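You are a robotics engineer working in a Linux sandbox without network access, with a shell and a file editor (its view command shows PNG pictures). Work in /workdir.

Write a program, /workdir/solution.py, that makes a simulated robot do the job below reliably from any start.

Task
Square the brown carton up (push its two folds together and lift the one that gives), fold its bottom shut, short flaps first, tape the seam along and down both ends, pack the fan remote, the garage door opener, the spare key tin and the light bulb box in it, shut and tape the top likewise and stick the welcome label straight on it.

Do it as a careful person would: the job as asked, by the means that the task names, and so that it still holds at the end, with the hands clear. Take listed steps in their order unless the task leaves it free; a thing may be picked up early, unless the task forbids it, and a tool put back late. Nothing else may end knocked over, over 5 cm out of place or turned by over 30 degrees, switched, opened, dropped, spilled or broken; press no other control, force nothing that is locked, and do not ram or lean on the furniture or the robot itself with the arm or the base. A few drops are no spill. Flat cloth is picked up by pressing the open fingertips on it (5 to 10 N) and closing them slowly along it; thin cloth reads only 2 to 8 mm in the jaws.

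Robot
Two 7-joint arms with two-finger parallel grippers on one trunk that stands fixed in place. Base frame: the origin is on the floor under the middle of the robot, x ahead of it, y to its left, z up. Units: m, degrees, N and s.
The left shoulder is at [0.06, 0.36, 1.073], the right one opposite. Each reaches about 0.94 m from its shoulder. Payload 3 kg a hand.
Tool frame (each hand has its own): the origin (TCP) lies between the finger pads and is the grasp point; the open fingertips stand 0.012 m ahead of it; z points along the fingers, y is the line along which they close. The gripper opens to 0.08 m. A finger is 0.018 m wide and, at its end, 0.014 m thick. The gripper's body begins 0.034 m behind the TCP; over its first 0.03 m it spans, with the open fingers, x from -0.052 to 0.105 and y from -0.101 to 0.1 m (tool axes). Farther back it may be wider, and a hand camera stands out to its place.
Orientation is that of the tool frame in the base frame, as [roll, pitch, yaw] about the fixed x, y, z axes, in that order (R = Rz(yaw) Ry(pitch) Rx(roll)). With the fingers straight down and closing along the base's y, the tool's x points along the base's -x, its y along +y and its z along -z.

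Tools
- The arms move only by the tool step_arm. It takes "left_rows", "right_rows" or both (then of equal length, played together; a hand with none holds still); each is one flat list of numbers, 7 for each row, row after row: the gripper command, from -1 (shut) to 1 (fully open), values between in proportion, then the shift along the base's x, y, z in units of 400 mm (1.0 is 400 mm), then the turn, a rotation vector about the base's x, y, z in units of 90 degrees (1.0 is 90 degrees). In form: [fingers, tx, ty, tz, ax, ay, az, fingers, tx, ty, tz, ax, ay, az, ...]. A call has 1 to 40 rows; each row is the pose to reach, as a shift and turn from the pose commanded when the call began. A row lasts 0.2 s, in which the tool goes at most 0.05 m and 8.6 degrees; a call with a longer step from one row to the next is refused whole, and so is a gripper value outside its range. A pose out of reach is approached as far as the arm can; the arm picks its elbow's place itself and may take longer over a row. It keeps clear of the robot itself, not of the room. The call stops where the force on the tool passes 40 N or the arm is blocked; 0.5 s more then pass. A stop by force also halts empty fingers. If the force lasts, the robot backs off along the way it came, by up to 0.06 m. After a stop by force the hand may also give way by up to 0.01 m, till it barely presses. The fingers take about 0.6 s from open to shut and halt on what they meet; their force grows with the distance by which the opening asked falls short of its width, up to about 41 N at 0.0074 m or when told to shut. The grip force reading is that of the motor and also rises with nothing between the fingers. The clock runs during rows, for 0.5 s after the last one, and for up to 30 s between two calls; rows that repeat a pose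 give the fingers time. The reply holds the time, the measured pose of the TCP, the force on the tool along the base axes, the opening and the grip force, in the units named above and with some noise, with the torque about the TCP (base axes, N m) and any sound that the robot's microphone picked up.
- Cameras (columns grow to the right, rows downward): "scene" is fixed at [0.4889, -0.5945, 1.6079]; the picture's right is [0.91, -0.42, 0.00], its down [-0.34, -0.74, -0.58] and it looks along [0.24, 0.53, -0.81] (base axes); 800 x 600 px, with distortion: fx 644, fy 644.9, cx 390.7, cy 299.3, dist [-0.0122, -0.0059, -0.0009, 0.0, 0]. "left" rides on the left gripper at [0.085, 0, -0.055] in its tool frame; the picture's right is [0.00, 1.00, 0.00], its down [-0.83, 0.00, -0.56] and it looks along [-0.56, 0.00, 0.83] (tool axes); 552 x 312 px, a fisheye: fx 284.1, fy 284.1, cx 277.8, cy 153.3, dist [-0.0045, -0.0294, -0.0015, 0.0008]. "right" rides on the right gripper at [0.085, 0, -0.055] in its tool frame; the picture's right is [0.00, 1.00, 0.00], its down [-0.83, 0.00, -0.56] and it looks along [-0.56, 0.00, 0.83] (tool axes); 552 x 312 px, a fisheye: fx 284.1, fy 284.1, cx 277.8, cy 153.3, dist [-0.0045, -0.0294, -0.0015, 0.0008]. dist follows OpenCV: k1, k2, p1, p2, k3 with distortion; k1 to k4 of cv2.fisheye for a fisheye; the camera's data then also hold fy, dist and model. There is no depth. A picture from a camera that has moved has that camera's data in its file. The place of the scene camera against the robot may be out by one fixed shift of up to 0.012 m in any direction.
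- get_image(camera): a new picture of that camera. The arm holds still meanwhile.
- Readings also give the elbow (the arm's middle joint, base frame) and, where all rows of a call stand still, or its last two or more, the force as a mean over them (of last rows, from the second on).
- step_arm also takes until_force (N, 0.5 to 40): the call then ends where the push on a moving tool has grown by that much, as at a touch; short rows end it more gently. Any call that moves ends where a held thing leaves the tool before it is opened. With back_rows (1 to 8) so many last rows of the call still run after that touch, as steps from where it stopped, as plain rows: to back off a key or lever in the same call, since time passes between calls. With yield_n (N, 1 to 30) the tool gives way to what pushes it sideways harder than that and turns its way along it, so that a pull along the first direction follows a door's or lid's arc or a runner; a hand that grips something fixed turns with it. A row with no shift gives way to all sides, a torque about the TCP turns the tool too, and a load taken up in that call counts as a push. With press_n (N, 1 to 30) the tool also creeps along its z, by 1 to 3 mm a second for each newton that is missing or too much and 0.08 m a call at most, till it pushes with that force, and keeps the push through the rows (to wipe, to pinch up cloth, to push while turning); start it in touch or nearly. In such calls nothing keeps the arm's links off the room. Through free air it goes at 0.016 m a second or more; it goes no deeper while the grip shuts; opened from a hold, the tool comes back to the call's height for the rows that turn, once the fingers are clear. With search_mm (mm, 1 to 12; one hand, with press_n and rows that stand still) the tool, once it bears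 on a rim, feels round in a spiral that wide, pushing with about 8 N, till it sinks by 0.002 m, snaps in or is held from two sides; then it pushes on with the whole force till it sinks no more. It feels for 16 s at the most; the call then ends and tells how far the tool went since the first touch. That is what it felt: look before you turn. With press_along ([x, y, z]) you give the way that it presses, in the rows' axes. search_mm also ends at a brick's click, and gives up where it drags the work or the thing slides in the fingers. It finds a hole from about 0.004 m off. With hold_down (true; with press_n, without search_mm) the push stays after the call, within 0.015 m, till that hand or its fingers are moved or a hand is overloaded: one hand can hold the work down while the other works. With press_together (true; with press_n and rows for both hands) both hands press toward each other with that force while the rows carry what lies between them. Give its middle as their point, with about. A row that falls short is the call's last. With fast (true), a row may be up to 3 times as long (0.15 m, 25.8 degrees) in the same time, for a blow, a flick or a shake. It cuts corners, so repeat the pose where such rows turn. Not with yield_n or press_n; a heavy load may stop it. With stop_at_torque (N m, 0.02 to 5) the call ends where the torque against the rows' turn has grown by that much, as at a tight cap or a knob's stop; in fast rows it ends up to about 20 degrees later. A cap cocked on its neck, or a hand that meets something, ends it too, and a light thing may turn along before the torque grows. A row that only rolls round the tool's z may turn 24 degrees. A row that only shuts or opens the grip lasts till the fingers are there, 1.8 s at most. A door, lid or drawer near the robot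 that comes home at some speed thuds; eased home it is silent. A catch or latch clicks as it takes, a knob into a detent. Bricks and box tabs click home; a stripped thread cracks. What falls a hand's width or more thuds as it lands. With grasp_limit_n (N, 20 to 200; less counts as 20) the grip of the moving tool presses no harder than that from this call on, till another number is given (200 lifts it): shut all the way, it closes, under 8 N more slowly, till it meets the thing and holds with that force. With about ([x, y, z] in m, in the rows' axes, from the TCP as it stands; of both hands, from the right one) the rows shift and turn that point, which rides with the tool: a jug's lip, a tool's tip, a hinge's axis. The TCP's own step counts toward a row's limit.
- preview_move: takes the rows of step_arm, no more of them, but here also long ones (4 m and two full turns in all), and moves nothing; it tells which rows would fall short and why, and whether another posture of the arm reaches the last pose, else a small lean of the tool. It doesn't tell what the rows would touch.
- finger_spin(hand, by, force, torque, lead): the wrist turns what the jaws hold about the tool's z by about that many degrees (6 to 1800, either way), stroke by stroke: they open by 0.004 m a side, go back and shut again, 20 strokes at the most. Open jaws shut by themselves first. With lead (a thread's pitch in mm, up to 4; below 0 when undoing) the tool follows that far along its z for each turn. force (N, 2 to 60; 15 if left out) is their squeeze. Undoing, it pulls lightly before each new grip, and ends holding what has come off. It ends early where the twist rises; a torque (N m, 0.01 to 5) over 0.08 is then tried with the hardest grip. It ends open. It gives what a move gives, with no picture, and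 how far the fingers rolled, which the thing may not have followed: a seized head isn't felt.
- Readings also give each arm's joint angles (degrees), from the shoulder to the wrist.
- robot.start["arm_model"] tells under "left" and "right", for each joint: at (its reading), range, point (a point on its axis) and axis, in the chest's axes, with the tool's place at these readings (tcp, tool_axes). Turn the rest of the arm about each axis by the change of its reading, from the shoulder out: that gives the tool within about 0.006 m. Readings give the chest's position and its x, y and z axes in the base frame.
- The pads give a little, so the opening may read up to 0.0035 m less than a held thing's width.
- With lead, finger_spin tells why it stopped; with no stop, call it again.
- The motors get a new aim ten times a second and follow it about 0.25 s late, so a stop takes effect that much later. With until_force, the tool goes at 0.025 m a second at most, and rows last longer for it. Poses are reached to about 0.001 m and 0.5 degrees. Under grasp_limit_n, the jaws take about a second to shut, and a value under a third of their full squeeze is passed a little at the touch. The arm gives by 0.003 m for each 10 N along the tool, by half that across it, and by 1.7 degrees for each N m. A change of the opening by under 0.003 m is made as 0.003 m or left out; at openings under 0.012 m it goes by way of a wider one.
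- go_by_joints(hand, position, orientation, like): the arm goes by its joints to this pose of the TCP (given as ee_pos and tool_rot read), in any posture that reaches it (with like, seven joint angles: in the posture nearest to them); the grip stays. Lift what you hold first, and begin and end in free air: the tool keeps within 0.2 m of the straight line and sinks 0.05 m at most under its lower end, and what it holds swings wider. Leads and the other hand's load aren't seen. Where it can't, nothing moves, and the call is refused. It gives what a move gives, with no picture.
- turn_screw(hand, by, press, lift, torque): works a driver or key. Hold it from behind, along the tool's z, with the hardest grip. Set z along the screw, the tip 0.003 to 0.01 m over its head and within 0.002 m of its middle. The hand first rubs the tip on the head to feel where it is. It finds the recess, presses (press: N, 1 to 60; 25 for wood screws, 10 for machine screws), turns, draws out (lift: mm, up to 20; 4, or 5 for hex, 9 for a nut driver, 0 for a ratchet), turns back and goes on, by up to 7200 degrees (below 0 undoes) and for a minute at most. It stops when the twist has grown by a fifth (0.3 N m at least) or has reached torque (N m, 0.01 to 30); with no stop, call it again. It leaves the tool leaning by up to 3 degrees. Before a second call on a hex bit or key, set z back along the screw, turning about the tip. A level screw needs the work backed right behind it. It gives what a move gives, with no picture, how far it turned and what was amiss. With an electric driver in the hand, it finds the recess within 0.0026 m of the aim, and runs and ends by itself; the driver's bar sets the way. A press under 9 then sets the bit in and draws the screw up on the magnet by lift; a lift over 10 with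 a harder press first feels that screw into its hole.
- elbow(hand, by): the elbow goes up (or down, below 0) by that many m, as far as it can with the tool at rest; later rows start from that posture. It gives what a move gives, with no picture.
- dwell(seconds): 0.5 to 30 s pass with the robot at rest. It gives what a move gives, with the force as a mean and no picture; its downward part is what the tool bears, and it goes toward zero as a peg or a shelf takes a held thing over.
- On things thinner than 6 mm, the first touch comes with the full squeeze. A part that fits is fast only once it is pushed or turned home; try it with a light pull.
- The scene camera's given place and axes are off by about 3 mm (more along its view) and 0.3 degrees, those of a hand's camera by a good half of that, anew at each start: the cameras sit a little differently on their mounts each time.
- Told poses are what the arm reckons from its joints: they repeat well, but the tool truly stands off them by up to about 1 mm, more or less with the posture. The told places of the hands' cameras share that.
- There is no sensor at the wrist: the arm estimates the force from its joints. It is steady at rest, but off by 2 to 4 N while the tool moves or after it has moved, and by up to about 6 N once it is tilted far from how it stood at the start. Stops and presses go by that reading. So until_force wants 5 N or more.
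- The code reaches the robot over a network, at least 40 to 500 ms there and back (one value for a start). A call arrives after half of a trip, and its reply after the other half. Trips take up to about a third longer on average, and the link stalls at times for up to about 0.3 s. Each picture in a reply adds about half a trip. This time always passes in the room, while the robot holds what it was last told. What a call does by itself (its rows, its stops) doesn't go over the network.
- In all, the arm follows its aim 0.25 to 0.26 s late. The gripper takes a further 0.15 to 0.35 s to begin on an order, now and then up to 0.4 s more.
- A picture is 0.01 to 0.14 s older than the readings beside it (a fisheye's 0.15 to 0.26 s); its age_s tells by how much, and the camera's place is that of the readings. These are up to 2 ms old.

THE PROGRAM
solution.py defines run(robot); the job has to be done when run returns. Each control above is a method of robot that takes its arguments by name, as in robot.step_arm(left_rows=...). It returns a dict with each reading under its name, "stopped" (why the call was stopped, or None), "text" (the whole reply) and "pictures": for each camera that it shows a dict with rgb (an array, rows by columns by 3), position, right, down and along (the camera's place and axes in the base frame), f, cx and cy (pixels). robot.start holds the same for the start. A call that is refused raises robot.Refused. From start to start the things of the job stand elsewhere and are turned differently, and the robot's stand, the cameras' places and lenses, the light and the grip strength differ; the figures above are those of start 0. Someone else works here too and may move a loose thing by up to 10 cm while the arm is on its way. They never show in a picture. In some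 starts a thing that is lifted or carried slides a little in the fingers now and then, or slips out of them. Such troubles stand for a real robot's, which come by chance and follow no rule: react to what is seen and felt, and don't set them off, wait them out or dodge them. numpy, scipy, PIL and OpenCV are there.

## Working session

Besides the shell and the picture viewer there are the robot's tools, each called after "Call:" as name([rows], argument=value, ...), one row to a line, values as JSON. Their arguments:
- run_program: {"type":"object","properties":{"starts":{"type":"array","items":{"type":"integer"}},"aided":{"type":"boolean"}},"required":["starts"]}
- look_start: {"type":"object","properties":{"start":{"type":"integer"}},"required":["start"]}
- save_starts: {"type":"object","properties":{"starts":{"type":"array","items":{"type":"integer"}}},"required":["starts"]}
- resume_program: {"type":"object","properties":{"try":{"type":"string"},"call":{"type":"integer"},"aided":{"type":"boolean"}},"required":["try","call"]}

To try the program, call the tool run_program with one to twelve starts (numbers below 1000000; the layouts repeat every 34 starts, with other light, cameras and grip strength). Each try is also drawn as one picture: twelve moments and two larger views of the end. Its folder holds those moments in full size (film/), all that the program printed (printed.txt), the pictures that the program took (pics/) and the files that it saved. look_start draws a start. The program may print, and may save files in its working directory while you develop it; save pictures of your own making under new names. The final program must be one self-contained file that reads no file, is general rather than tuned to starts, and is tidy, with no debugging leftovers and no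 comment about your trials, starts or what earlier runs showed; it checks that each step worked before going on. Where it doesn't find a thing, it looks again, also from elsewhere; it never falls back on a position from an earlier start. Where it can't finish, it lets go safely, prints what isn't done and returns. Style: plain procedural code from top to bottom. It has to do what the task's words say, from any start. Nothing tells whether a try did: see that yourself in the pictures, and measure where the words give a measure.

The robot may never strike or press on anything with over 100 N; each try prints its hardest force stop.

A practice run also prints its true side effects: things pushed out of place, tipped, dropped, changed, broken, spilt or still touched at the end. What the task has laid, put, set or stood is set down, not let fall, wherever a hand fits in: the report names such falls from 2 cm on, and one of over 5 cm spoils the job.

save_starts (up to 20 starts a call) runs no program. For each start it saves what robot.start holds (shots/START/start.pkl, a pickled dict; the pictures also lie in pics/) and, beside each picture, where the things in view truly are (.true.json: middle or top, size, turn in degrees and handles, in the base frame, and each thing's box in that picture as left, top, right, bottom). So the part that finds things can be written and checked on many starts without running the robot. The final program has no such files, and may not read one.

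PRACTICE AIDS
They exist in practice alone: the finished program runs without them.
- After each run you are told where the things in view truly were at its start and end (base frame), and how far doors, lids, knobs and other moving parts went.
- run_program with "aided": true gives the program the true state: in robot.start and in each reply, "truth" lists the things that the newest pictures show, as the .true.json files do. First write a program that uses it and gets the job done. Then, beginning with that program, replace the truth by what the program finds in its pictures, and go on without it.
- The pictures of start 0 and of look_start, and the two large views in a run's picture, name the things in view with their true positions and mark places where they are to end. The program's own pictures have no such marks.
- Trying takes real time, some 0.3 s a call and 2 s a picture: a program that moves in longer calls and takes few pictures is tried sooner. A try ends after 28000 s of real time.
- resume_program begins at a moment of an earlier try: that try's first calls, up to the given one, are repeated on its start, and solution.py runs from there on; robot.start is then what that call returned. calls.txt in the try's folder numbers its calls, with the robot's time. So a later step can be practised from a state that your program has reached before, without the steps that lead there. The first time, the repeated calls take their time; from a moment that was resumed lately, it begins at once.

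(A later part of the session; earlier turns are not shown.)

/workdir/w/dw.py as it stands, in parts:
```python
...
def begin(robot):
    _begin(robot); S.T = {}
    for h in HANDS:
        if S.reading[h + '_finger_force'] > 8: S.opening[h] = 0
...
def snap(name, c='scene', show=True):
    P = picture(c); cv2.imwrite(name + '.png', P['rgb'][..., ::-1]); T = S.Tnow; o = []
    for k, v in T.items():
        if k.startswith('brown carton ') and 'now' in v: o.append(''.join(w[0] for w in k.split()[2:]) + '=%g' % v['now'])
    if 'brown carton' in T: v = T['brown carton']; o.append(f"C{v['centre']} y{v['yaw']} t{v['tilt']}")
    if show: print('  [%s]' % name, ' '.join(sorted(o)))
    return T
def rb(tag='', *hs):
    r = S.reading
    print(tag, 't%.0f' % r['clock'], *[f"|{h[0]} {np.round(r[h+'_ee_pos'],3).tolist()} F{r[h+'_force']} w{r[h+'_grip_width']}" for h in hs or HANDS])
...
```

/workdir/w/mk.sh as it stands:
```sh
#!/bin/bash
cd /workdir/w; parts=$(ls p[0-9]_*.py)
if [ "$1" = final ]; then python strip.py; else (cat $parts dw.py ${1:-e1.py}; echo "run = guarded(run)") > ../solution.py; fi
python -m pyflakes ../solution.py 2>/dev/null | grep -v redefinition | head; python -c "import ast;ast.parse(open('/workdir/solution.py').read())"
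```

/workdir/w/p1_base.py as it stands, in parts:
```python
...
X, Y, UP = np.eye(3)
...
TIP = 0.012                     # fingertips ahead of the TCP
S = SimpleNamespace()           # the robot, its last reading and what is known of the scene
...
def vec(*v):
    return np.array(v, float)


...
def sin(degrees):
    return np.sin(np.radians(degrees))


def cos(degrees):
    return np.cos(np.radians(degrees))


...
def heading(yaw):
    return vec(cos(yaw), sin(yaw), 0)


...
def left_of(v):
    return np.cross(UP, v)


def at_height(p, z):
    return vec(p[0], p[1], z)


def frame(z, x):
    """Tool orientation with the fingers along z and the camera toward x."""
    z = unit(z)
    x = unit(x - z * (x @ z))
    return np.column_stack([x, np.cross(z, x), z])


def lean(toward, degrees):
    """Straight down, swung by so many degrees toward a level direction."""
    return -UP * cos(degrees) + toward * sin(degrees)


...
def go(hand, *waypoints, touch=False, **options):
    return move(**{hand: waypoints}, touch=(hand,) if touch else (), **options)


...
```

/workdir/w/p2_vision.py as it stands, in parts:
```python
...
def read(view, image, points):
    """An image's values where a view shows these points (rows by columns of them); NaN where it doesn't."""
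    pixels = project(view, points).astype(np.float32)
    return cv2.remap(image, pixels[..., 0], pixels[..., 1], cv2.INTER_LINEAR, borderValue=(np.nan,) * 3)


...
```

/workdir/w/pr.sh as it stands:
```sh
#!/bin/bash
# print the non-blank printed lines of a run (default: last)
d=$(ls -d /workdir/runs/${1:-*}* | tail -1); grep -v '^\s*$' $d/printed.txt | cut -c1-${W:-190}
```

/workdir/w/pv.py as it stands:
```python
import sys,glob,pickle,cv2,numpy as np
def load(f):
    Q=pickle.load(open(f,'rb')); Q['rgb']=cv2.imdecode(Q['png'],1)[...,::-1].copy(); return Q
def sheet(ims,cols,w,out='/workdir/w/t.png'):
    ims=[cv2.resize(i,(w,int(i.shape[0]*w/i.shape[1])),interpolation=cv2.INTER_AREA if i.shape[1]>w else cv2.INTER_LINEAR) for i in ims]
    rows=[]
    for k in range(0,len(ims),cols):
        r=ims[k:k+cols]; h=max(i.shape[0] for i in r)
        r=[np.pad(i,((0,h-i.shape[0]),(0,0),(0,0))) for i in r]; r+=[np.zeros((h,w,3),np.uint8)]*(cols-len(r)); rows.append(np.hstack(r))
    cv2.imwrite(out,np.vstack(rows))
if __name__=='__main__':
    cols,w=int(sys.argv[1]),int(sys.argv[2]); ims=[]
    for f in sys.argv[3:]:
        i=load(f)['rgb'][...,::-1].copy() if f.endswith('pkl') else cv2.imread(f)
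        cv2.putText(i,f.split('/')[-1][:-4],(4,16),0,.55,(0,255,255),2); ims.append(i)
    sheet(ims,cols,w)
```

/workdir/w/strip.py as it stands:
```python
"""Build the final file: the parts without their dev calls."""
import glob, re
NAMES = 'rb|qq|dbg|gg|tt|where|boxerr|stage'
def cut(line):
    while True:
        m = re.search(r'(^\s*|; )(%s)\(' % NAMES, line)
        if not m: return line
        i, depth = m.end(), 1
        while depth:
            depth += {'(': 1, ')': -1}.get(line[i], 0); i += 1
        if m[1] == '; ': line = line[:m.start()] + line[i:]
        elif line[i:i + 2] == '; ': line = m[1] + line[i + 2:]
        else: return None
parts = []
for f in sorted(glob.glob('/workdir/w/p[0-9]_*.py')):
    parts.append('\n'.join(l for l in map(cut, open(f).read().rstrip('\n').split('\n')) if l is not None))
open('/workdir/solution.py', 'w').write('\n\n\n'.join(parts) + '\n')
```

```bash
cd /workdir/w; sed -n 48,66p ../runs/128_start230/calls.txt | tr '\n' ' '; W=190 ./pr.sh 128_start230 | grep -B3 -m1 '^push'; for d in ../runs/11[147]_* ../runs/120* ../runs/128*; do echo -n "$(basename $d | cut -c10-):$(grep -A1 -m1 '^100 ' $d/printed.txt | grep -c STOP):$(grep -m1 '^100 ' $d/printed.txt | sed -E 's/.*\|r .*F\[([^]]*)\].*/\1/' | tr -d ' ') "; done
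```

```text
48 111.8 s step_arm 49 113.6 s step_arm 50 115.3 s step_arm 51 116.6 s step_arm 52 117.9 s step_arm 53 119.2 s step_arm 54 120.4 s step_arm 55 121.7 s step_arm 56 123.4 s step_arm 57 124.7 s step_arm 58 126.0 s step_arm 59 130.1 s step_arm 60 137.0 s step_arm 61 139.7 s step_arm 62 142.9 s step_arm 63 145.6 s step_arm 64 148.5 s step_arm 65 157.2 s dwell 66 160.7 s step_arm [ 0.5432 -0.2467  0.775 ]
  pic 15 right
   locate flat carton sure 0.94 [ 0.6013 -0.3749] -90.1 
push -0.016 t122 |l [0.604, -0.168, 0.756] F[-0.4, 13.5, 2.7] w0.0399 |r [0.601, -0.519, 0.768] F[-1.2, -16.1, 0.2] w0.0802
158:0:-1.3,-18.5,5.1 161:0:-0.1,-14.9,1.9 162:0:-0.3,-13.4,3.0 163:0:-1.9,-13.9,4.1 165:0:-3.5,-16.1,4.7 167:0:-1.2,-16.3,6.8 168:0:-1.3,-17.0,3.7 169:0:-1.2,-14.4,3.3 190:0:-2.0,-16.9,2.9 191:0:-1.0,-16.8,5.0 200:0:-2.7,-14.3,5.0 201:0:-0.3,-15.5,2.7 202:0:0.3,-14.2,3.7 203:0:1.2,-15.5,2.1 204:0:1.3,-18.0,3.1 205:0:0.4,-15.1,4.9 206:0:0.4,-26.9,2.0 207:0:-0.1,-15.9,4.3 208:0:1.8,-15.4,3.8 209:0:-0.1,-13.1,6.7 210:0:-0.7,-16.1,2.9 211:0:-1.0,-14.2,3.1 212:0:-0.9,-15.8,3.8 213:1:-1.2,-15.4,4.5 214:0:-1.2,-15.5,4.6 215:0:-0.3,-17.6,2.9 216:0:0.4,-14.3,5.9 217:0:0.4,-15.4,2.9 218:0:0.8,-17.2,4.4 219:0:-0.2,-15.4,3.4 221:0:0.2,-16.1,3.9 223:0:-1.6,-12.5,5.2 227:0:-0.8,-15.1,4.5 230:1:-0.8,-16.2,4.4 231:0:-2.5,-17.4,3.7 232:0:1.0,-15.7,4.9 233:0:-0.5,-14.8,2.6 234:1:-2.7,-12.9,6.2 235:0:-2.4,-13.8,2.2 236:0:-2.3,-14.6,2.7 237:0:-1.0,-14.9,4.2 238:0:-0.5,-14.2,4.9 239:0:-0.9,-16.4,5.3 
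```

```bash
cd /workdir/w; echo 0 > counter; cat > e1.py <<'EOF'
def run(robot):
    k = int(open('/workdir/w/counter').read()); open('/workdir/w/counter', 'w').write(str(k + 1))
    begin(robot); S.opening['right'] = 0.078
    along = heading(-90.1); centre = vec(0.6013, -0.3749, 0) - along * 0.08; level = 0
    fold, hinge = centre - along * 0.11, centre + along * 0.11
    def corner(angle):
        return at_height(hinge, 0.7435) + 0.16 * (along * cos(angle) + UP * sin(angle))
    def finger_at(tip, side, tilt):
        R = frame(lean(-along, tilt), -left_of(along))
        return tip - side * 0.039 * (along * cos(tilt) - UP * sin(tilt)) - R[:, 2] * TIP, R, 0.078
    def lifter(angle, gap=-0.01, up=0.0):
        return finger_at(corner(angle) + along * gap + UP * (up + np.interp(angle, [40, 80], [level - 0.0005, -0.003])),
                         1, np.interp(angle, [40, 80], [10, 6]))
    def presser(angle, tilt=-8, clear=0.0):
        return finger_at(corner(angle) - along * np.interp(angle, [100, 135], [0.086, 0.078]) + UP * (clear + 0.001), -1, tilt)
    S.aim['right'] = lifter(100)[:2]
    snap('a', 'scene')
    for t in range(6, -9, -2):
        go('right', presser(100, t), step=0.002, turn=2, touch=True, may_stop=True); rb(t); print('      M', S.reading['right_moment'], end=''); snap('b%d' % (t + 10), 'scene')
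EOF
./mk.sh
```

```text
(no output)
```

Call:
resume_program(try="128_start230", call=60, aided=true)

```text
start 230: the program ran to its end; ended at 147 s after 17 calls; force stops 0; side effects: ho carton back is still touched; ho carton left is still touched; picture: runs/129_start230/film.png
truly, at the start (base frame, m): brown carton middle [0.529, -0.137, 0.742], turned -83.0 degrees; fan remote middle [0.501, 0.095, 0.75], turned -2.0 degrees; brown carton inside top [0.484, -0.142, 0.823], turned -83.0 degrees; garage door opener middle [0.636, 0.073, 0.75], turned -153.0 degrees; spare key tin middle [0.595, 0.217, 0.752], turned 25.0 degrees; light bulb box middle [0.71, 0.238, 0.759], turned 169.0 degrees; welcome label middle [0.813, 0.116, 0.815], turned -110.0 degrees; brown carton back top flap middle [0.639, -0.285, 0.751], turned to 0.0 degrees (shut 90.0, open 0.0); brown carton back wall middle [0.548, -0.296, 0.751], turned to 178.0 degrees (shut 90.0, open 0.0); brown carton front top flap middle [0.619, -0.126, 0.742], turned to 0.0 degrees (shut 90.0, open 0.0); brown carton left top flap middle [0.612, -0.097, 0.748], turned to 0.0 degrees (shut 90.0, open 0.0); brown carton right top flap middle [0.638, -0.315, 0.745], turned to -0.0 degrees (shut 90.0, open 0.0); brown carton left wall middle [0.525, -0.107, 0.748], turned to 2.0 degrees (shut 90.0, open 0.0); brown carton right wall middle [0.552, -0.326, 0.745], turned to 2.0 degrees (shut 90.0, open 0.0); brown carton back bottom flap middle [0.457, -0.307, 0.751], turned to 0.0 degrees (shut 90.0, open 0.0); brown carton front bottom flap middle [0.438, -0.148, 0.742], turned to 0.0 degrees (shut 90.0, open 0.0)
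truly, at the end (base frame, m): brown carton middle [0.601, -0.299, 0.742], turned -90.0 degrees; fan remote middle [0.501, 0.095, 0.75], turned -2.0 degrees; brown carton inside top [0.556, -0.299, 0.823], turned -90.0 degrees; garage door opener middle [0.636, 0.073, 0.75], turned -153.0 degrees; spare key tin middle [0.595, 0.217, 0.752], turned 25.0 degrees; light bulb box middle [0.71, 0.238, 0.759], turned 169.0 degrees; welcome label middle [0.813, 0.116, 0.815], turned -110.0 degrees; brown carton back wall middle [0.601, -0.275, 0.904], turned to 81.3 degrees (shut 90.0, open 0.0); brown carton left wall middle [0.601, -0.175, 0.822], turned to 98.7 degrees (shut 90.0, open 0.0); brown carton back top flap middle [0.692, -0.275, 0.904], turned to 0.0 degrees (shut 90.0, open 0.0); brown carton back bottom flap middle [0.509, -0.275, 0.904], turned to 0.0 degrees (shut 90.0, open 0.0); brown carton left top flap middle [0.688, -0.175, 0.822], turned to 0.0 degrees (shut 90.0, open 0.0); brown carton right wall middle [0.601, -0.399, 0.823], turned to 98.7 degrees (shut 90.0, open 0.0); brown carton left bottom flap middle [0.513, -0.175, 0.822], turned to 0.0 degrees (shut 90.0, open 0.0); brown carton right top flap middle [0.688, -0.399, 0.823], turned to -0.0 degrees (shut 90.0, open 0.0); brown carton right bottom flap middle [0.513, -0.399, 0.823], turned to -0.0 degrees (shut 90.0, open 0.0)
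truly, parts that move: brown carton back top flap turns from 90 (shut) to 0 (open) degrees: 0 at the start, 0 to 0 on the way, 0 at the end; brown carton back wall turns from 90 (shut) to 0 (open) degrees: 178 at the start, 76.4 to 178 on the way, 81.3 at the end; brown carton front top flap turns from 90 (shut) to 0 (open) degrees: 0 at the start, 0 to 0 on the way, 0 at the end; brown carton left top flap turns from 90 (shut) to 0 (open) degrees: 0 at the start, 0 to 0 on the way, 0 at the end; brown carton right top flap turns from 90 (shut) to 0 (open) degrees: -0 at the start, -0 to -0 on the way, -0 at the end; brown carton left wall turns from 90 (shut) to 0 (open) degrees: 2 at the start, 2 to 103.6 on the way, 98.7 at the end; brown carton right wall turns from 90 (shut) to 0 (open) degrees: 2 at the start, 2 to 103.6 on the way, 98.7 at the end; brown carton back bottom flap turns from 90 (shut) to 0 (open) degrees: 0 at the start, 0 to 0 on the way, 0 at the end
3 lbf=0 ltf=0 lw=98.7 rbf=-0 rtf=-0 rw=98.7
-8 t147 |l [0.602, -0.121, 0.755] F[1.0, 3.6, 1.2] w0.0399 |r [0.602, -0.328, 0.923] F[-3.8, -5.0, 8.4] w0.0794
      M [0.54, 0.07, 0.07]  pic 9 scene
  [b2] C[0.601, -0.299, 0.742] y-90.0 t0 bbf=0 btf=0 bw=81.3 lbf=0 ltf=0 lw=98.7 rbf=-0 rtf=-0 rw=98.7
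```

```bash
cd /workdir/w; W=170 ./pr.sh 129 | sed -E 's/  pic.*//; s/; the commanded.*//' | grep -v '^$'; d=../runs/129_start230; python pv.py 2 600 $d/a.png $d/b2.png
```

```text
  [a] C[0.601, -0.301, 0.743] y-90.0 t0 bbf=0 btf=0 bw=76.4 lbf=0 ltf=0 lw=103.6 rbf=-0 rtf=-0 rw=103.6
6 t139 |l [0.603, -0.116, 0.754] F[0.8, 12.7, 0.0] w0.0399 |r [0.602, -0.336, 0.916] F[-2.7, -12.6, 13.1] w0.0802
      M [-0.6, 0.11, -0.04]
  [b16] C[0.601, -0.301, 0.743] y-90.0 t1 bbf=0 btf=0 bw=76.5 lbf=0 ltf=0 lw=103.5 rbf=-0 rtf=-0 rw=103.5
4 t140 |l [0.603, -0.116, 0.754] F[0.0, 12.5, -0.4] w0.0399 |r [0.602, -0.336, 0.914] F[-2.3, -13.7, 8.3] w0.0802
      M [-0.26, 0.11, -0.16]
  [b14] C[0.601, -0.301, 0.743] y-90.0 t0 bbf=0 btf=0 bw=76.7 lbf=0 ltf=0 lw=103.3 rbf=-0 rtf=-0 rw=103.3
2 t141 |l [0.604, -0.116, 0.753] F[0.1, 12.5, -1.7] w0.0399 |r [0.602, -0.335, 0.914] F[-0.5, -14.6, 5.5] w0.0802
      M [0.04, 0.17, -0.11]
  [b12] C[0.601, -0.297, 0.742] y-90.0 t0 bbf=0 btf=0 bw=78.7 lbf=0 ltf=0 lw=101.3 rbf=-0 rtf=-0 rw=101.3
0 t142 |l [0.604, -0.116, 0.753] F[0.1, 12.9, -1.6] w0.0399 |r [0.602, -0.335, 0.917] F[0.0, -14.9, 5.4] w0.0802
      M [0.75, 0.08, -0.17]
  [b10] C[0.601, -0.297, 0.743] y-90.0 t1 bbf=0 btf=0 bw=79.4 lbf=0 ltf=0 lw=100.6 rbf=-0 rtf=-0 rw=100.6
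-2 t143 |l [0.604, -0.116, 0.753] F[0.6, 12.6, -2.0] w0.0399 |r [0.602, -0.335, 0.919] F[0.3, -14.1, 7.4] w0.0802
      M [1.1, 0.14, -0.17]
  [b8] C[0.601, -0.297, 0.744] y-90.0 t1 bbf=0 btf=0 bw=80.2 lbf=0 ltf=0 lw=99.8 rbf=-0 rtf=-0 rw=99.8
-4 t145 |l [0.601, -0.121, 0.755] F[0.4, 3.1, 1.7] w0.0399 |r [0.601, -0.33, 0.92] F[-2.9, -4.1, 8.3] w0.0794
      M [0.45, 0.15, 0.17]
  [b6] C[0.6, -0.299, 0.742] y-90.0 t0 bbf=0 btf=0 bw=81.2 lbf=0 ltf=0 lw=98.8 rbf=-0 rtf=-0 rw=98.8
-6 t146 |l [0.602, -0.12, 0.755] F[0.9, 4.3, 1.2] w0.0399 |r [0.601, -0.329, 0.921] F[-3.8, -5.3, 7.8] w0.0794
      M [0.5, -0.05, 0.1]
  [b4] C[0.6, -0.299, 0.742] y-90.0 t0 bbf=0 btf=0 bw=81.3 lbf=0 ltf=0 lw=98.7 rbf=-0 rtf=-0 rw=98.7
-8 t147 |l [0.602, -0.121, 0.755] F[1.0, 3.6, 1.2] w0.0399 |r [0.602, -0.328, 0.923] F[-3.8, -5.0, 8.4] w0.0794
      M [0.54, 0.07, 0.07]
  [b2] C[0.601, -0.299, 0.742] y-90.0 t0 bbf=0 btf=0 bw=81.3 lbf=0 ltf=0 lw=98.7 rbf=-0 rtf=-0 rw=98.7
```

View /workdir/w/t.png

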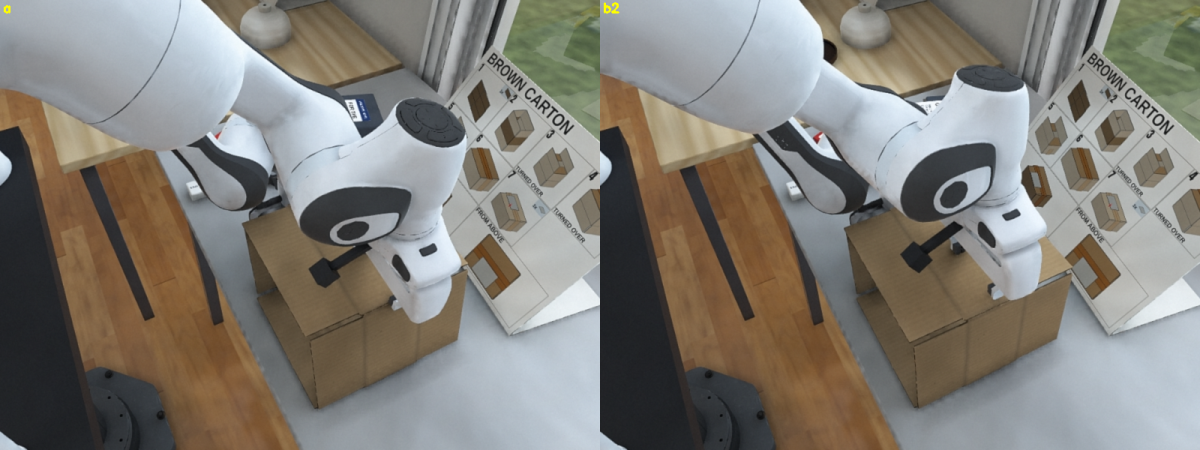

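```bash
cd /workdir/w; : > e1.py; ./mk.sh
```

```text
(no output)
```

Call:
run_program(starts=[240,241,242,243,244,245,246,247,248,249,250,251], aided=true)

```text
start 240: the program ran to its end; ended at 1136 s after 502 calls; force stops 0; side effects: none; picture: runs/130_start240/film.png
truly, at the start (base frame, m): brown carton middle [0.665, -0.216, 0.742], turned -78.0 degrees; fan remote middle [0.522, -0.069, 0.75], turned -178.0 degrees; brown carton inside top [0.621, -0.225, 0.823], turned -78.0 degrees; garage door opener middle [0.482, 0.134, 0.75], turned -131.0 degrees; spare key tin middle [0.53, 0.03, 0.752], turned 79.0 degrees; light bulb box middle [0.679, 0.117, 0.759], turned 123.0 degrees; welcome label middle [0.673, -0.016, 0.815], turned -89.0 degrees; brown carton front bottom flap middle [0.575, -0.235, 0.742], turned to 0.0 degrees (shut 90.0, open 0.0); brown carton left bottom flap middle [0.573, -0.204, 0.748], turned to 0.0 degrees (shut 90.0, open 0.0); brown carton back bottom flap middle [0.607, -0.391, 0.751], turned to 0.0 degrees (shut 90.0, open 0.0); globe bulb middle [0.53, 0.388, 0.772], turned -90.0 degrees; label feeder middle [0.699, -0.016, 0.777], turned -89.0 degrees; brown carton right bottom flap middle [0.617, -0.42, 0.745], turned to -0.0 degrees (shut 90.0, open 0.0); brown carton left wall middle [0.659, -0.187, 0.748], turned to 2.0 degrees (shut 90.0, open 0.0); finial nut middle [0.53, 0.432, 0.774], turned -90.0 degrees; brown carton back wall middle [0.697, -0.373, 0.751], turned to 178.0 degrees (shut 90.0, open 0.0)
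truly, at the end (base frame, m): brown carton middle [0.605, -0.156, 0.792], turned 10.0 degrees; welcome label middle [0.611, -0.196, 0.845], turned -80.0 degrees; red tape gun middle [0.679, -0.606, 0.769], turned 2.0 degrees; brown carton back wall middle [0.631, -0.318, 0.792], turned to 89.2 degrees (shut 90.0, open 0.0); brown carton back top flap middle [0.623, -0.278, 0.843], turned to 90.3 degrees (shut 90.0, open 0.0); globe bulb middle [0.53, 0.388, 0.772], turned -90.0 degrees; brown carton left top flap middle [0.548, -0.25, 0.839], turned to 90.2 degrees (shut 90.0, open 0.0); finial nut middle [0.53, 0.432, 0.774], turned -90.0 degrees; center post middle [0.53, 0.475, 0.791], turned -90.0 degrees; brown carton right top flap middle [0.688, -0.224, 0.839], turned to 90.6 degrees (shut 90.0, open 0.0); brown carton left wall middle [0.507, -0.256, 0.792], turned to 90.8 degrees (shut 90.0, open 0.0); small parts holder middle [0.53, 0.475, 0.75], turned -90.0 degrees; brown carton front top flap middle [0.612, -0.196, 0.843], turned to 90.2 degrees (shut 90.0, open 0.0); trim ring middle [0.53, 0.518, 0.764], turned -90.0 degrees; brown carton right wall middle [0.728, -0.218, 0.792], turned to 90.8 degrees (shut 90.0, open 0.0)
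truly, parts that move: brown carton front bottom flap turns from 90 (shut) to 0 (open) degrees: 0 at the start, -0.2 to 90.3 on the way, 90 at the end; brown carton left bottom flap turns from 90 (shut) to 0 (open) degrees: 0 at the start, 0 to 150.6 on the way, 89.8 at the end; brown carton back bottom flap turns from 90 (shut) to 0 (open) degrees: 0 at the start, 0 to 90.3 on the way, 90 at the end; brown carton right bottom flap turns from 90 (shut) to 0 (open) degrees: -0 at the start, -0 to 151.3 on the way, 89.8 at the end; brown carton left wall turns from 90 (shut) to 0 (open) degrees: 2 at the start, 2 to 135 on the way, 90.8 at the end; brown carton back wall turns from 90 (shut) to 0 (open) degrees: 178 at the start, 45 to 178 on the way, 89.2 at the end; brown carton right wall turns from 90 (shut) to 0 (open) degrees: 2 at the start, 2 to 135 on the way, 90.8 at the end; brown carton left top flap turns from 90 (shut) to 0 (open) degrees: 0 at the start, 0 to 150.8 on the way, 90.2 at the end
0.611, -0.196, 0.845], 'size': [0.076, 0.114, 0.0], 'yaw': -80.0, 'tilt': 0, 'foot_top_z': [0.844, 0.845]}
===== 10 putting the tape gun back t1128 call 499
  pic 98 right
   locate tape gun sure 0.81 [ 0.6774 -0.6067] 2.8 err [-1.6 -0.7] 0.8 z0.769 tilt 0
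The carton is packed, taped and labelled.

start 241: the program ran to its end; ended at 1187 s after 508 calls; force stops 0; side effects: none; picture: runs/130_start241/film.png
truly, at the start (base frame, m): brown carton middle [0.57, -0.259, 0.742], turned -71.0 degrees; fan remote middle [0.512, -0.037, 0.75], turned 19.0 degrees; brown carton inside top [0.528, -0.273, 0.823], turned -71.0 degrees; garage door opener middle [0.693, 0.09, 0.75], turned -115.0 degrees; spare key tin middle [0.808, -0.154, 0.752], turned 42.0 degrees; light bulb box middle [0.678, -0.033, 0.759], turned 59.0 degrees; welcome label middle [0.794, -0.009, 0.815], turned -82.0 degrees; brown carton back bottom flap middle [0.536, -0.44, 0.751], turned to 0.0 degrees (shut 90.0, open 0.0); brown carton front bottom flap middle [0.484, -0.289, 0.742], turned to 0.0 degrees (shut 90.0, open 0.0); brown carton left bottom flap middle [0.477, -0.259, 0.748], turned to 0.0 degrees (shut 90.0, open 0.0); brown carton back wall middle [0.622, -0.41, 0.751], turned to 178.0 degrees (shut 90.0, open 0.0); brown carton right bottom flap middle [0.55, -0.467, 0.745], turned to -0.0 degrees (shut 90.0, open 0.0); brown carton left wall middle [0.56, -0.23, 0.748], turned to 2.0 degrees (shut 90.0, open 0.0); brown carton back top flap middle [0.709, -0.38, 0.751], turned to 0.0 degrees (shut 90.0, open 0.0); brown carton front top flap middle [0.656, -0.229, 0.742], turned to 0.0 degrees (shut 90.0, open 0.0); brown carton left top flap middle [0.643, -0.201, 0.748], turned to 0.0 degrees (shut 90.0, open 0.0)
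truly, at the end (base frame, m): brown carton middle [0.604, -0.155, 0.792], turned 10.0 degrees; welcome label middle [0.613, -0.197, 0.845], turned -80.0 degrees; red tape gun middle [0.621, -0.609, 0.769], turned 6.0 degrees; brown carton back wall middle [0.63, -0.316, 0.792], turned to 89.3 degrees (shut 90.0, open 0.0); brown carton back top flap middle [0.623, -0.276, 0.843], turned to 90.2 degrees (shut 90.0, open 0.0); brown carton left top flap middle [0.547, -0.248, 0.839], turned to 90.4 degrees (shut 90.0, open 0.0); brown carton left wall middle [0.507, -0.254, 0.792], turned to 90.7 degrees (shut 90.0, open 0.0); brown carton right top flap middle [0.687, -0.223, 0.839], turned to 90.2 degrees (shut 90.0, open 0.0); brown carton front top flap middle [0.611, -0.195, 0.843], turned to 90.3 degrees (shut 90.0, open 0.0); carton leaflet middle [0.957, -0.465, 0.873], turned -105.0 degrees
truly, parts that move: brown carton back bottom flap turns from 90 (shut) to 0 (open) degrees: 0 at the start, 0 to 90.3 on the way, 90 at the end; brown carton front bottom flap turns from 90 (shut) to 0 (open) degrees: 0 at the start, -0.5 to 90.4 on the way, 90 at the end; brown carton left bottom flap turns from 90 (shut) to 0 (open) degrees: 0 at the start, 0 to 150.5 on the way, 89.8 at the end; brown carton back wall turns from 90 (shut) to 0 (open) degrees: 178 at the start, 45 to 178 on the way, 89.3 at the end; brown carton right bottom flap turns from 90 (shut) to 0 (open) degrees: -0 at the start, -0 to 150.8 on the way, 89.8 at the end; brown carton left wall turns from 90 (shut) to 0 (open) degrees: 2 at the start, 2 to 135 on the way, 90.7 at the end; brown carton back top flap turns from 90 (shut) to 0 (open) degrees: 0 at the start, -18.3 to 90.4 on the way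, 90.2 at the end; brown carton front top flap turns from 90 (shut) to 0 (open) degrees: 0 at the start, -17.9 to 90.3 on the way, 90.3 at the end
.613, -0.197, 0.845], 'size': [0.076, 0.114, 0.0], 'yaw': -80.0, 'tilt': 0, 'foot_top_z': [0.844, 0.845]}
===== 10 putting the tape gun back t1180 call 505
  pic 100 right
   locate tape gun sure 0.98 [ 0.6222 -0.6099] 6.8 err [ 1.2 -0.9] 0.8 z0.769 tilt 0
The carton is packed, taped and labelled.

start 242: the program ran to its end; ended at 1365 s after 516 calls; force stops 0; side effects: none; picture: runs/130_start242/film.png
truly, at the start (base frame, m): brown carton middle [0.715, -0.11, 0.742], turned -90.0 degrees; fan remote middle [0.769, 0.256, 0.75], turned 16.0 degrees; brown carton inside top [0.67, -0.11, 0.823], turned -90.0 degrees; garage door opener middle [0.605, 0.048, 0.75], turned -121.0 degrees; spare key tin middle [0.759, 0.096, 0.752], turned 8.0 degrees; light bulb box middle [0.73, 0.165, 0.759], turned -3.0 degrees; welcome label middle [0.855, 0.13, 0.815], turned -90.0 degrees; globe bulb middle [0.63, 0.488, 0.772], turned -90.0 degrees; brown carton front bottom flap middle [0.624, -0.11, 0.742], turned to 0.0 degrees (shut 90.0, open 0.0); brown carton left bottom flap middle [0.628, -0.08, 0.748], turned to 0.0 degrees (shut 90.0, open 0.0); brown carton back bottom flap middle [0.624, -0.27, 0.751], turned to 0.0 degrees (shut 90.0, open 0.0); finial nut middle [0.63, 0.532, 0.774], turned -90.0 degrees; brown carton right bottom flap middle [0.628, -0.3, 0.745], turned to -0.0 degrees (shut 90.0, open 0.0); brown carton left wall middle [0.715, -0.08, 0.748], turned to 2.0 degrees (shut 90.0, open 0.0); brown carton back wall middle [0.715, -0.27, 0.751], turned to 178.0 degrees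 (shut 90.0, open 0.0); center post middle [0.63, 0.575, 0.791], turned -90.0 degrees
truly, at the end (base frame, m): brown carton middle [0.603, -0.154, 0.792], turned 9.0 degrees; welcome label middle [0.608, -0.196, 0.845], turned -81.0 degrees; red tape gun middle [0.742, -0.473, 0.769], turned 10.0 degrees; brown carton back top flap middle [0.62, -0.276, 0.843], turned to 90.3 degrees (shut 90.0, open 0.0); brown carton back wall middle [0.626, -0.316, 0.792], turned to 89.6 degrees (shut 90.0, open 0.0); brown carton right top flap middle [0.684, -0.224, 0.839], turned to 90.3 degrees (shut 90.0, open 0.0); brown carton left top flap middle [0.544, -0.246, 0.838], turned to 90.9 degrees (shut 90.0, open 0.0); brown carton front top flap middle [0.609, -0.194, 0.843], turned to 90.3 degrees (shut 90.0, open 0.0); brown carton right wall middle [0.725, -0.219, 0.792], turned to 90.4 degrees (shut 90.0, open 0.0); brown carton back bottom flap middle [0.62, -0.276, 0.742], turned to 90.0 degrees (shut 90.0, open 0.0); brown carton left wall middle [0.504, -0.252, 0.792], turned to 90.4 degrees (shut 90.0, open 0.0); globe bulb middle [0.63, 0.488, 0.772], turned -90.0 degrees
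truly, parts that move: brown carton front bottom flap turns from 90 (shut) to 0 (open) degrees: 0 at the start, 0 to 90.5 on the way, 90 at the end; brown carton left bottom flap turns from 90 (shut) to 0 (open) degrees: 0 at the start, 0 to 151.1 on the way, 89.8 at the end; brown carton back bottom flap turns from 90 (shut) to 0 (open) degrees: 0 at the start, -0.2 to 90.4 on the way, 90 at the end; brown carton right bottom flap turns from 90 (shut) to 0 (open) degrees: -0 at the start, -0 to 150.7 on the way, 89.8 at the end; brown carton left wall turns from 90 (shut) to 0 (open) degrees: 2 at the start, 2 to 135 on the way, 90.4 at the end; brown carton back wall turns from 90 (shut) to 0 (open) degrees: 178 at the start, 45 to 178 on the way, 89.6 at the end; brown carton right wall turns from 90 (shut) to 0 (open) degrees: 2 at the start, 2 to 135 on the way, 90.4 at the end; brown carton left top flap turns from 90 (shut) to 0 (open) degrees: 0 at the start, -0.1 to 151.4 on the way, 90.9 at the end
608, -0.196, 0.845], 'size': [0.076, 0.114, 0.0], 'yaw': -81.0, 'tilt': 0, 'foot_top_z': [0.844, 0.845]}
===== 10 putting the tape gun back t1356 call 513
  pic 100 right
   locate tape gun sure 0.96 [ 0.7417 -0.4752] 10.5 err [-0.3 -2.2] 0.5 z0.769 tilt 0
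The carton is packed, taped and labelled.

start 243: the program ran to its end; ended at 1208 s after 544 calls; force stops 0; side effects: none; picture: runs/130_start243/film.png
truly, at the start (base frame, m): brown carton middle [0.615, -0.21, 0.742], turned -90.0 degrees; fan remote middle [0.503, -0.007, 0.75], turned 177.0 degrees; brown carton inside top [0.57, -0.21, 0.823], turned -90.0 degrees; garage door opener middle [0.618, 0.149, 0.75], turned -17.0 degrees; spare key tin middle [0.664, -0.041, 0.752], turned -93.0 degrees; light bulb box middle [0.465, 0.107, 0.759], turned 69.0 degrees; welcome label middle [0.755, 0.03, 0.815], turned -90.0 degrees; brown carton back bottom flap middle [0.524, -0.37, 0.751], turned to 0.0 degrees (shut 90.0, open 0.0); brown carton back wall middle [0.615, -0.37, 0.751], turned to 178.0 degrees (shut 90.0, open 0.0); brown carton right bottom flap middle [0.528, -0.4, 0.745], turned to -0.0 degrees (shut 90.0, open 0.0); brown carton right wall middle [0.615, -0.4, 0.745], turned to 2.0 degrees (shut 90.0, open 0.0); brown carton back top flap middle [0.706, -0.37, 0.751], turned to 0.0 degrees (shut 90.0, open 0.0); brown carton right top flap middle [0.703, -0.4, 0.745], turned to -0.0 degrees (shut 90.0, open 0.0); brown carton front bottom flap middle [0.524, -0.21, 0.742], turned to 0.0 degrees (shut 90.0, open 0.0); brown carton left bottom flap middle [0.528, -0.18, 0.748], turned to 0.0 degrees (shut 90.0, open 0.0); brown carton left wall middle [0.615, -0.18, 0.748], turned to 2.0 degrees (shut 90.0, open 0.0)
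truly, at the end (base frame, m): brown carton middle [0.602, -0.157, 0.792], turned 9.0 degrees; welcome label middle [0.607, -0.199, 0.845], turned -81.0 degrees; red tape gun middle [0.643, -0.57, 0.769], turned 10.0 degrees; brown carton back wall middle [0.627, -0.319, 0.792], turned to 89.6 degrees (shut 90.0, open 0.0); brown carton back top flap middle [0.62, -0.279, 0.843], turned to 90.3 degrees (shut 90.0, open 0.0); brown carton left top flap middle [0.544, -0.25, 0.839], turned to 90.4 degrees (shut 90.0, open 0.0); brown carton left wall middle [0.504, -0.256, 0.792], turned to 90.4 degrees (shut 90.0, open 0.0); brown carton right top flap middle [0.684, -0.226, 0.839], turned to 90.0 degrees (shut 90.0, open 0.0); center post middle [0.53, 0.475, 0.791], turned -90.0 degrees; brown carton front top flap middle [0.608, -0.197, 0.843], turned to 90.3 degrees (shut 90.0, open 0.0); brown carton right wall middle [0.725, -0.22, 0.792], turned to 90.4 degrees (shut 90.0, open 0.0); small parts holder middle [0.53, 0.475, 0.75], turned -90.0 degrees; trim ring middle [0.53, 0.518, 0.764], turned -90.0 degrees
truly, parts that move: brown carton back bottom flap turns from 90 (shut) to 0 (open) degrees: 0 at the start, 0 to 90.4 on the way, 90.1 at the end; brown carton back wall turns from 90 (shut) to 0 (open) degrees: 178 at the start, 45 to 178 on the way, 89.6 at the end; brown carton right bottom flap turns from 90 (shut) to 0 (open) degrees: -0 at the start, -0 to 151.2 on the way, 89.8 at the end; brown carton right wall turns from 90 (shut) to 0 (open) degrees: 2 at the start, 2 to 135 on the way, 90.4 at the end; brown carton back top flap turns from 90 (shut) to 0 (open) degrees: 0 at the start, -18.1 to 90.4 on the way, 90.3 at the end; brown carton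 right top flap turns from 90 (shut) to 0 (open) degrees: -0 at the start, -0 to 150.4 on the way, 90 at the end; brown carton front bottom flap turns from 90 (shut) to 0 (open) degrees: 0 at the start, -0.2 to 90.4 on the way, 90 at the end; brown carton left bottom flap turns from 90 (shut) to 0 (open) degrees: 0 at the start, 0 to 150.9 on the way, 89.8 at the end
607, -0.199, 0.845], 'size': [0.076, 0.114, 0.0], 'yaw': -81.0, 'tilt': 0, 'foot_top_z': [0.844, 0.845]}
===== 10 putting the tape gun back t1200 call 541
  pic 109 right
   locate tape gun sure 0.90 [ 0.6425 -0.5711] 10.9 err [-0.5 -1.1] 0.9 z0.769 tilt 0
The carton is packed, taped and labelled.

start 244: the program ran to its end; ended at 1428 s after 639 calls; force stops 0; side effects: none; picture: runs/130_start244/film.png
truly, at the start (base frame, m): brown carton middle [0.59, -0.216, 0.742], turned -84.0 degrees; fan remote middle [0.555, -0.053, 0.75], turned -10.0 degrees; brown carton inside top [0.546, -0.22, 0.823], turned -84.0 degrees; garage door opener middle [0.497, 0.113, 0.75], turned -137.0 degrees; spare key tin middle [0.69, -0.038, 0.752], turned -167.0 degrees; light bulb box middle [0.624, 0.054, 0.759], turned 173.0 degrees; welcome label middle [0.726, 0.107, 0.815], turned -94.0 degrees; brown carton back bottom flap middle [0.516, -0.384, 0.751], turned to 0.0 degrees (shut 90.0, open 0.0); brown carton front bottom flap middle [0.5, -0.225, 0.742], turned to 0.0 degrees (shut 90.0, open 0.0); brown carton right bottom flap middle [0.523, -0.414, 0.745], turned to -0.0 degrees (shut 90.0, open 0.0); brown carton left bottom flap middle [0.5, -0.195, 0.748], turned to 0.0 degrees (shut 90.0, open 0.0); brown carton back wall middle [0.607, -0.375, 0.751], turned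 to 178.0 degrees (shut 90.0, open 0.0); brown carton right wall middle [0.61, -0.405, 0.745], turned to 2.0 degrees (shut 90.0, open 0.0); label feeder middle [0.752, 0.105, 0.777], turned -94.0 degrees; brown carton left wall middle [0.587, -0.186, 0.748], turned to 2.0 degrees (shut 90.0, open 0.0); brown carton back top flap middle [0.698, -0.365, 0.751], turned to 0.0 degrees (shut 90.0, open 0.0)
truly, at the end (base frame, m): brown carton middle [0.598, -0.16, 0.792], turned 9.0 degrees; welcome label middle [0.609, -0.204, 0.845], turned -81.0 degrees; red tape gun middle [0.66, -0.55, 0.769], turned 18.0 degrees; brown carton back top flap middle [0.618, -0.281, 0.843], turned to 90.2 degrees (shut 90.0, open 0.0); brown carton back wall middle [0.624, -0.322, 0.792], turned to 90.7 degrees (shut 90.0, open 0.0); brown carton left top flap middle [0.541, -0.251, 0.839], turned to 90.1 degrees (shut 90.0, open 0.0); brown carton right top flap middle [0.681, -0.23, 0.839], turned to 90.7 degrees (shut 90.0, open 0.0); globe bulb middle [0.53, 0.388, 0.772], turned -90.0 degrees; brown carton back bottom flap middle [0.618, -0.281, 0.742], turned to 90.0 degrees (shut 90.0, open 0.0); brown carton left wall middle [0.5, -0.258, 0.792], turned to 89.3 degrees (shut 90.0, open 0.0); brown carton front top flap middle [0.604, -0.2, 0.843], turned to 90.3 degrees (shut 90.0, open 0.0); finial nut middle [0.53, 0.432, 0.774], turned -90.0 degrees; center post middle [0.53, 0.475, 0.791], turned -90.0 degrees; brown carton right wall middle [0.722, -0.224, 0.792], turned to 89.3 degrees (shut 90.0, open 0.0); small parts holder middle [0.53, 0.475, 0.75], turned -90.0 degrees; trim ring middle [0.53, 0.518, 0.764], turned -90.0 degrees
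truly, parts that move: brown carton back bottom flap turns from 90 (shut) to 0 (open) degrees: 0 at the start, 0 to 90.3 on the way, 90 at the end; brown carton front bottom flap turns from 90 (shut) to 0 (open) degrees: 0 at the start, -0.1 to 90.4 on the way, 90 at the end; brown carton right bottom flap turns from 90 (shut) to 0 (open) degrees: -0 at the start, -0 to 150.7 on the way, 89.7 at the end; brown carton left bottom flap turns from 90 (shut) to 0 (open) degrees: 0 at the start, 0 to 150.8 on the way, 89.7 at the end; brown carton back wall turns from 90 (shut) to 0 (open) degrees: 178 at the start, 45 to 178 on the way, 90.7 at the end; brown carton right wall turns from 90 (shut) to 0 (open) degrees: 2 at the start, 2 to 135 on the way, 89.3 at the end; brown carton left wall turns from 90 (shut) to 0 (open) degrees: 2 at the start, 2 to 135 on the way, 89.3 at the end; brown carton back top flap turns from 90 (shut) to 0 (open) degrees: 0 at the start, -16.4 to 90.4 on the way, 90.2 at the end
0.609, -0.204, 0.845], 'size': [0.076, 0.114, 0.0], 'yaw': -81.0, 'tilt': 0, 'foot_top_z': [0.845, 0.845]}
===== 10 putting the tape gun back t1421 call 636
  pic 126 right
   locate tape gun sure 0.90 [ 0.6601 -0.5494] 18.1 err [0.1 0.6] 0.1 z0.769 tilt 0
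The carton is packed, taped and labelled.

start 245: the program ran to its end; ended at 1242 s after 522 calls; force stops 0; side effects: none; picture: runs/130_start245/film.png
truly, at the start (base frame, m): brown carton middle [0.623, -0.146, 0.742], turned -88.0 degrees; fan remote middle [0.596, 0.063, 0.75], turned 22.0 degrees; brown carton inside top [0.579, -0.147, 0.823], turned -88.0 degrees; garage door opener middle [0.548, 0.169, 0.75], turned -150.0 degrees; spare key tin middle [0.73, 0.066, 0.752], turned -86.0 degrees; light bulb box middle [0.654, 0.186, 0.759], turned 45.0 degrees; welcome label middle [0.809, 0.13, 0.815], turned -90.0 degrees; brown carton back wall middle [0.628, -0.306, 0.751], turned to 178.0 degrees (shut 90.0, open 0.0); brown carton back bottom flap middle [0.537, -0.308, 0.751], turned to 0.0 degrees (shut 90.0, open 0.0); brown carton right wall middle [0.629, -0.336, 0.745], turned to 2.0 degrees (shut 90.0, open 0.0); brown carton right bottom flap middle [0.541, -0.338, 0.745], turned to -0.0 degrees (shut 90.0, open 0.0); brown carton back top flap middle [0.719, -0.303, 0.751], turned to 0.0 degrees (shut 90.0, open 0.0); brown carton left wall middle [0.622, -0.116, 0.748], turned to 2.0 degrees (shut 90.0, open 0.0); brown carton front bottom flap middle [0.532, -0.149, 0.742], turned to 0.0 degrees (shut 90.0, open 0.0); brown carton left bottom flap middle [0.535, -0.118, 0.748], turned to 0.0 degrees (shut 90.0, open 0.0); brown carton front top flap middle [0.715, -0.143, 0.742], turned to 0.0 degrees (shut 90.0, open 0.0)
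truly, at the end (base frame, m): brown carton middle [0.602, -0.158, 0.792], turned 9.0 degrees; welcome label middle [0.61, -0.201, 0.845], turned -80.0 degrees; red tape gun middle [0.667, -0.488, 0.769], turned 7.0 degrees; brown carton back top flap middle [0.621, -0.28, 0.843], turned to 90.3 degrees (shut 90.0, open 0.0); brown carton back wall middle [0.627, -0.32, 0.792], turned to 89.9 degrees (shut 90.0, open 0.0); brown carton left top flap middle [0.544, -0.25, 0.838], turned to 91.1 degrees (shut 90.0, open 0.0); brown carton right top flap middle [0.685, -0.228, 0.838], turned to 91.0 degrees (shut 90.0, open 0.0); brown carton front top flap middle [0.608, -0.198, 0.843], turned to 90.3 degrees (shut 90.0, open 0.0); brown carton left wall middle [0.504, -0.257, 0.792], turned to 90.1 degrees (shut 90.0, open 0.0); brown carton right wall middle [0.725, -0.222, 0.792], turned to 90.1 degrees (shut 90.0, open 0.0)
truly, parts that move: brown carton back wall turns from 90 (shut) to 0 (open) degrees: 178 at the start, 45 to 178 on the way, 89.9 at the end; brown carton back bottom flap turns from 90 (shut) to 0 (open) degrees: 0 at the start, -0.4 to 90.6 on the way, 90 at the end; brown carton right wall turns from 90 (shut) to 0 (open) degrees: 2 at the start, 2 to 135 on the way, 90.1 at the end; brown carton right bottom flap turns from 90 (shut) to 0 (open) degrees: -0 at the start, -0 to 150.2 on the way, 89.8 at the end; brown carton back top flap turns from 90 (shut) to 0 (open) degrees: 0 at the start, -17.9 to 90.4 on the way, 90.3 at the end; brown carton left wall turns from 90 (shut) to 0 (open) degrees: 2 at the start, 2 to 135 on the way, 90.1 at the end; brown carton front bottom flap turns from 90 (shut) to 0 (open) degrees: 0 at the start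, -0.3 to 90.6 on the way, 90 at the end; brown carton left bottom flap turns from 90 (shut) to 0 (open) degrees: 0 at the start, 0 to 151.2 on the way, 89.8 at the end
 [0.61, -0.201, 0.845], 'size': [0.076, 0.114, 0.0], 'yaw': -80.0, 'tilt': 0, 'foot_top_z': [0.844, 0.845]}
===== 10 putting the tape gun back t1234 call 519
  pic 103 right
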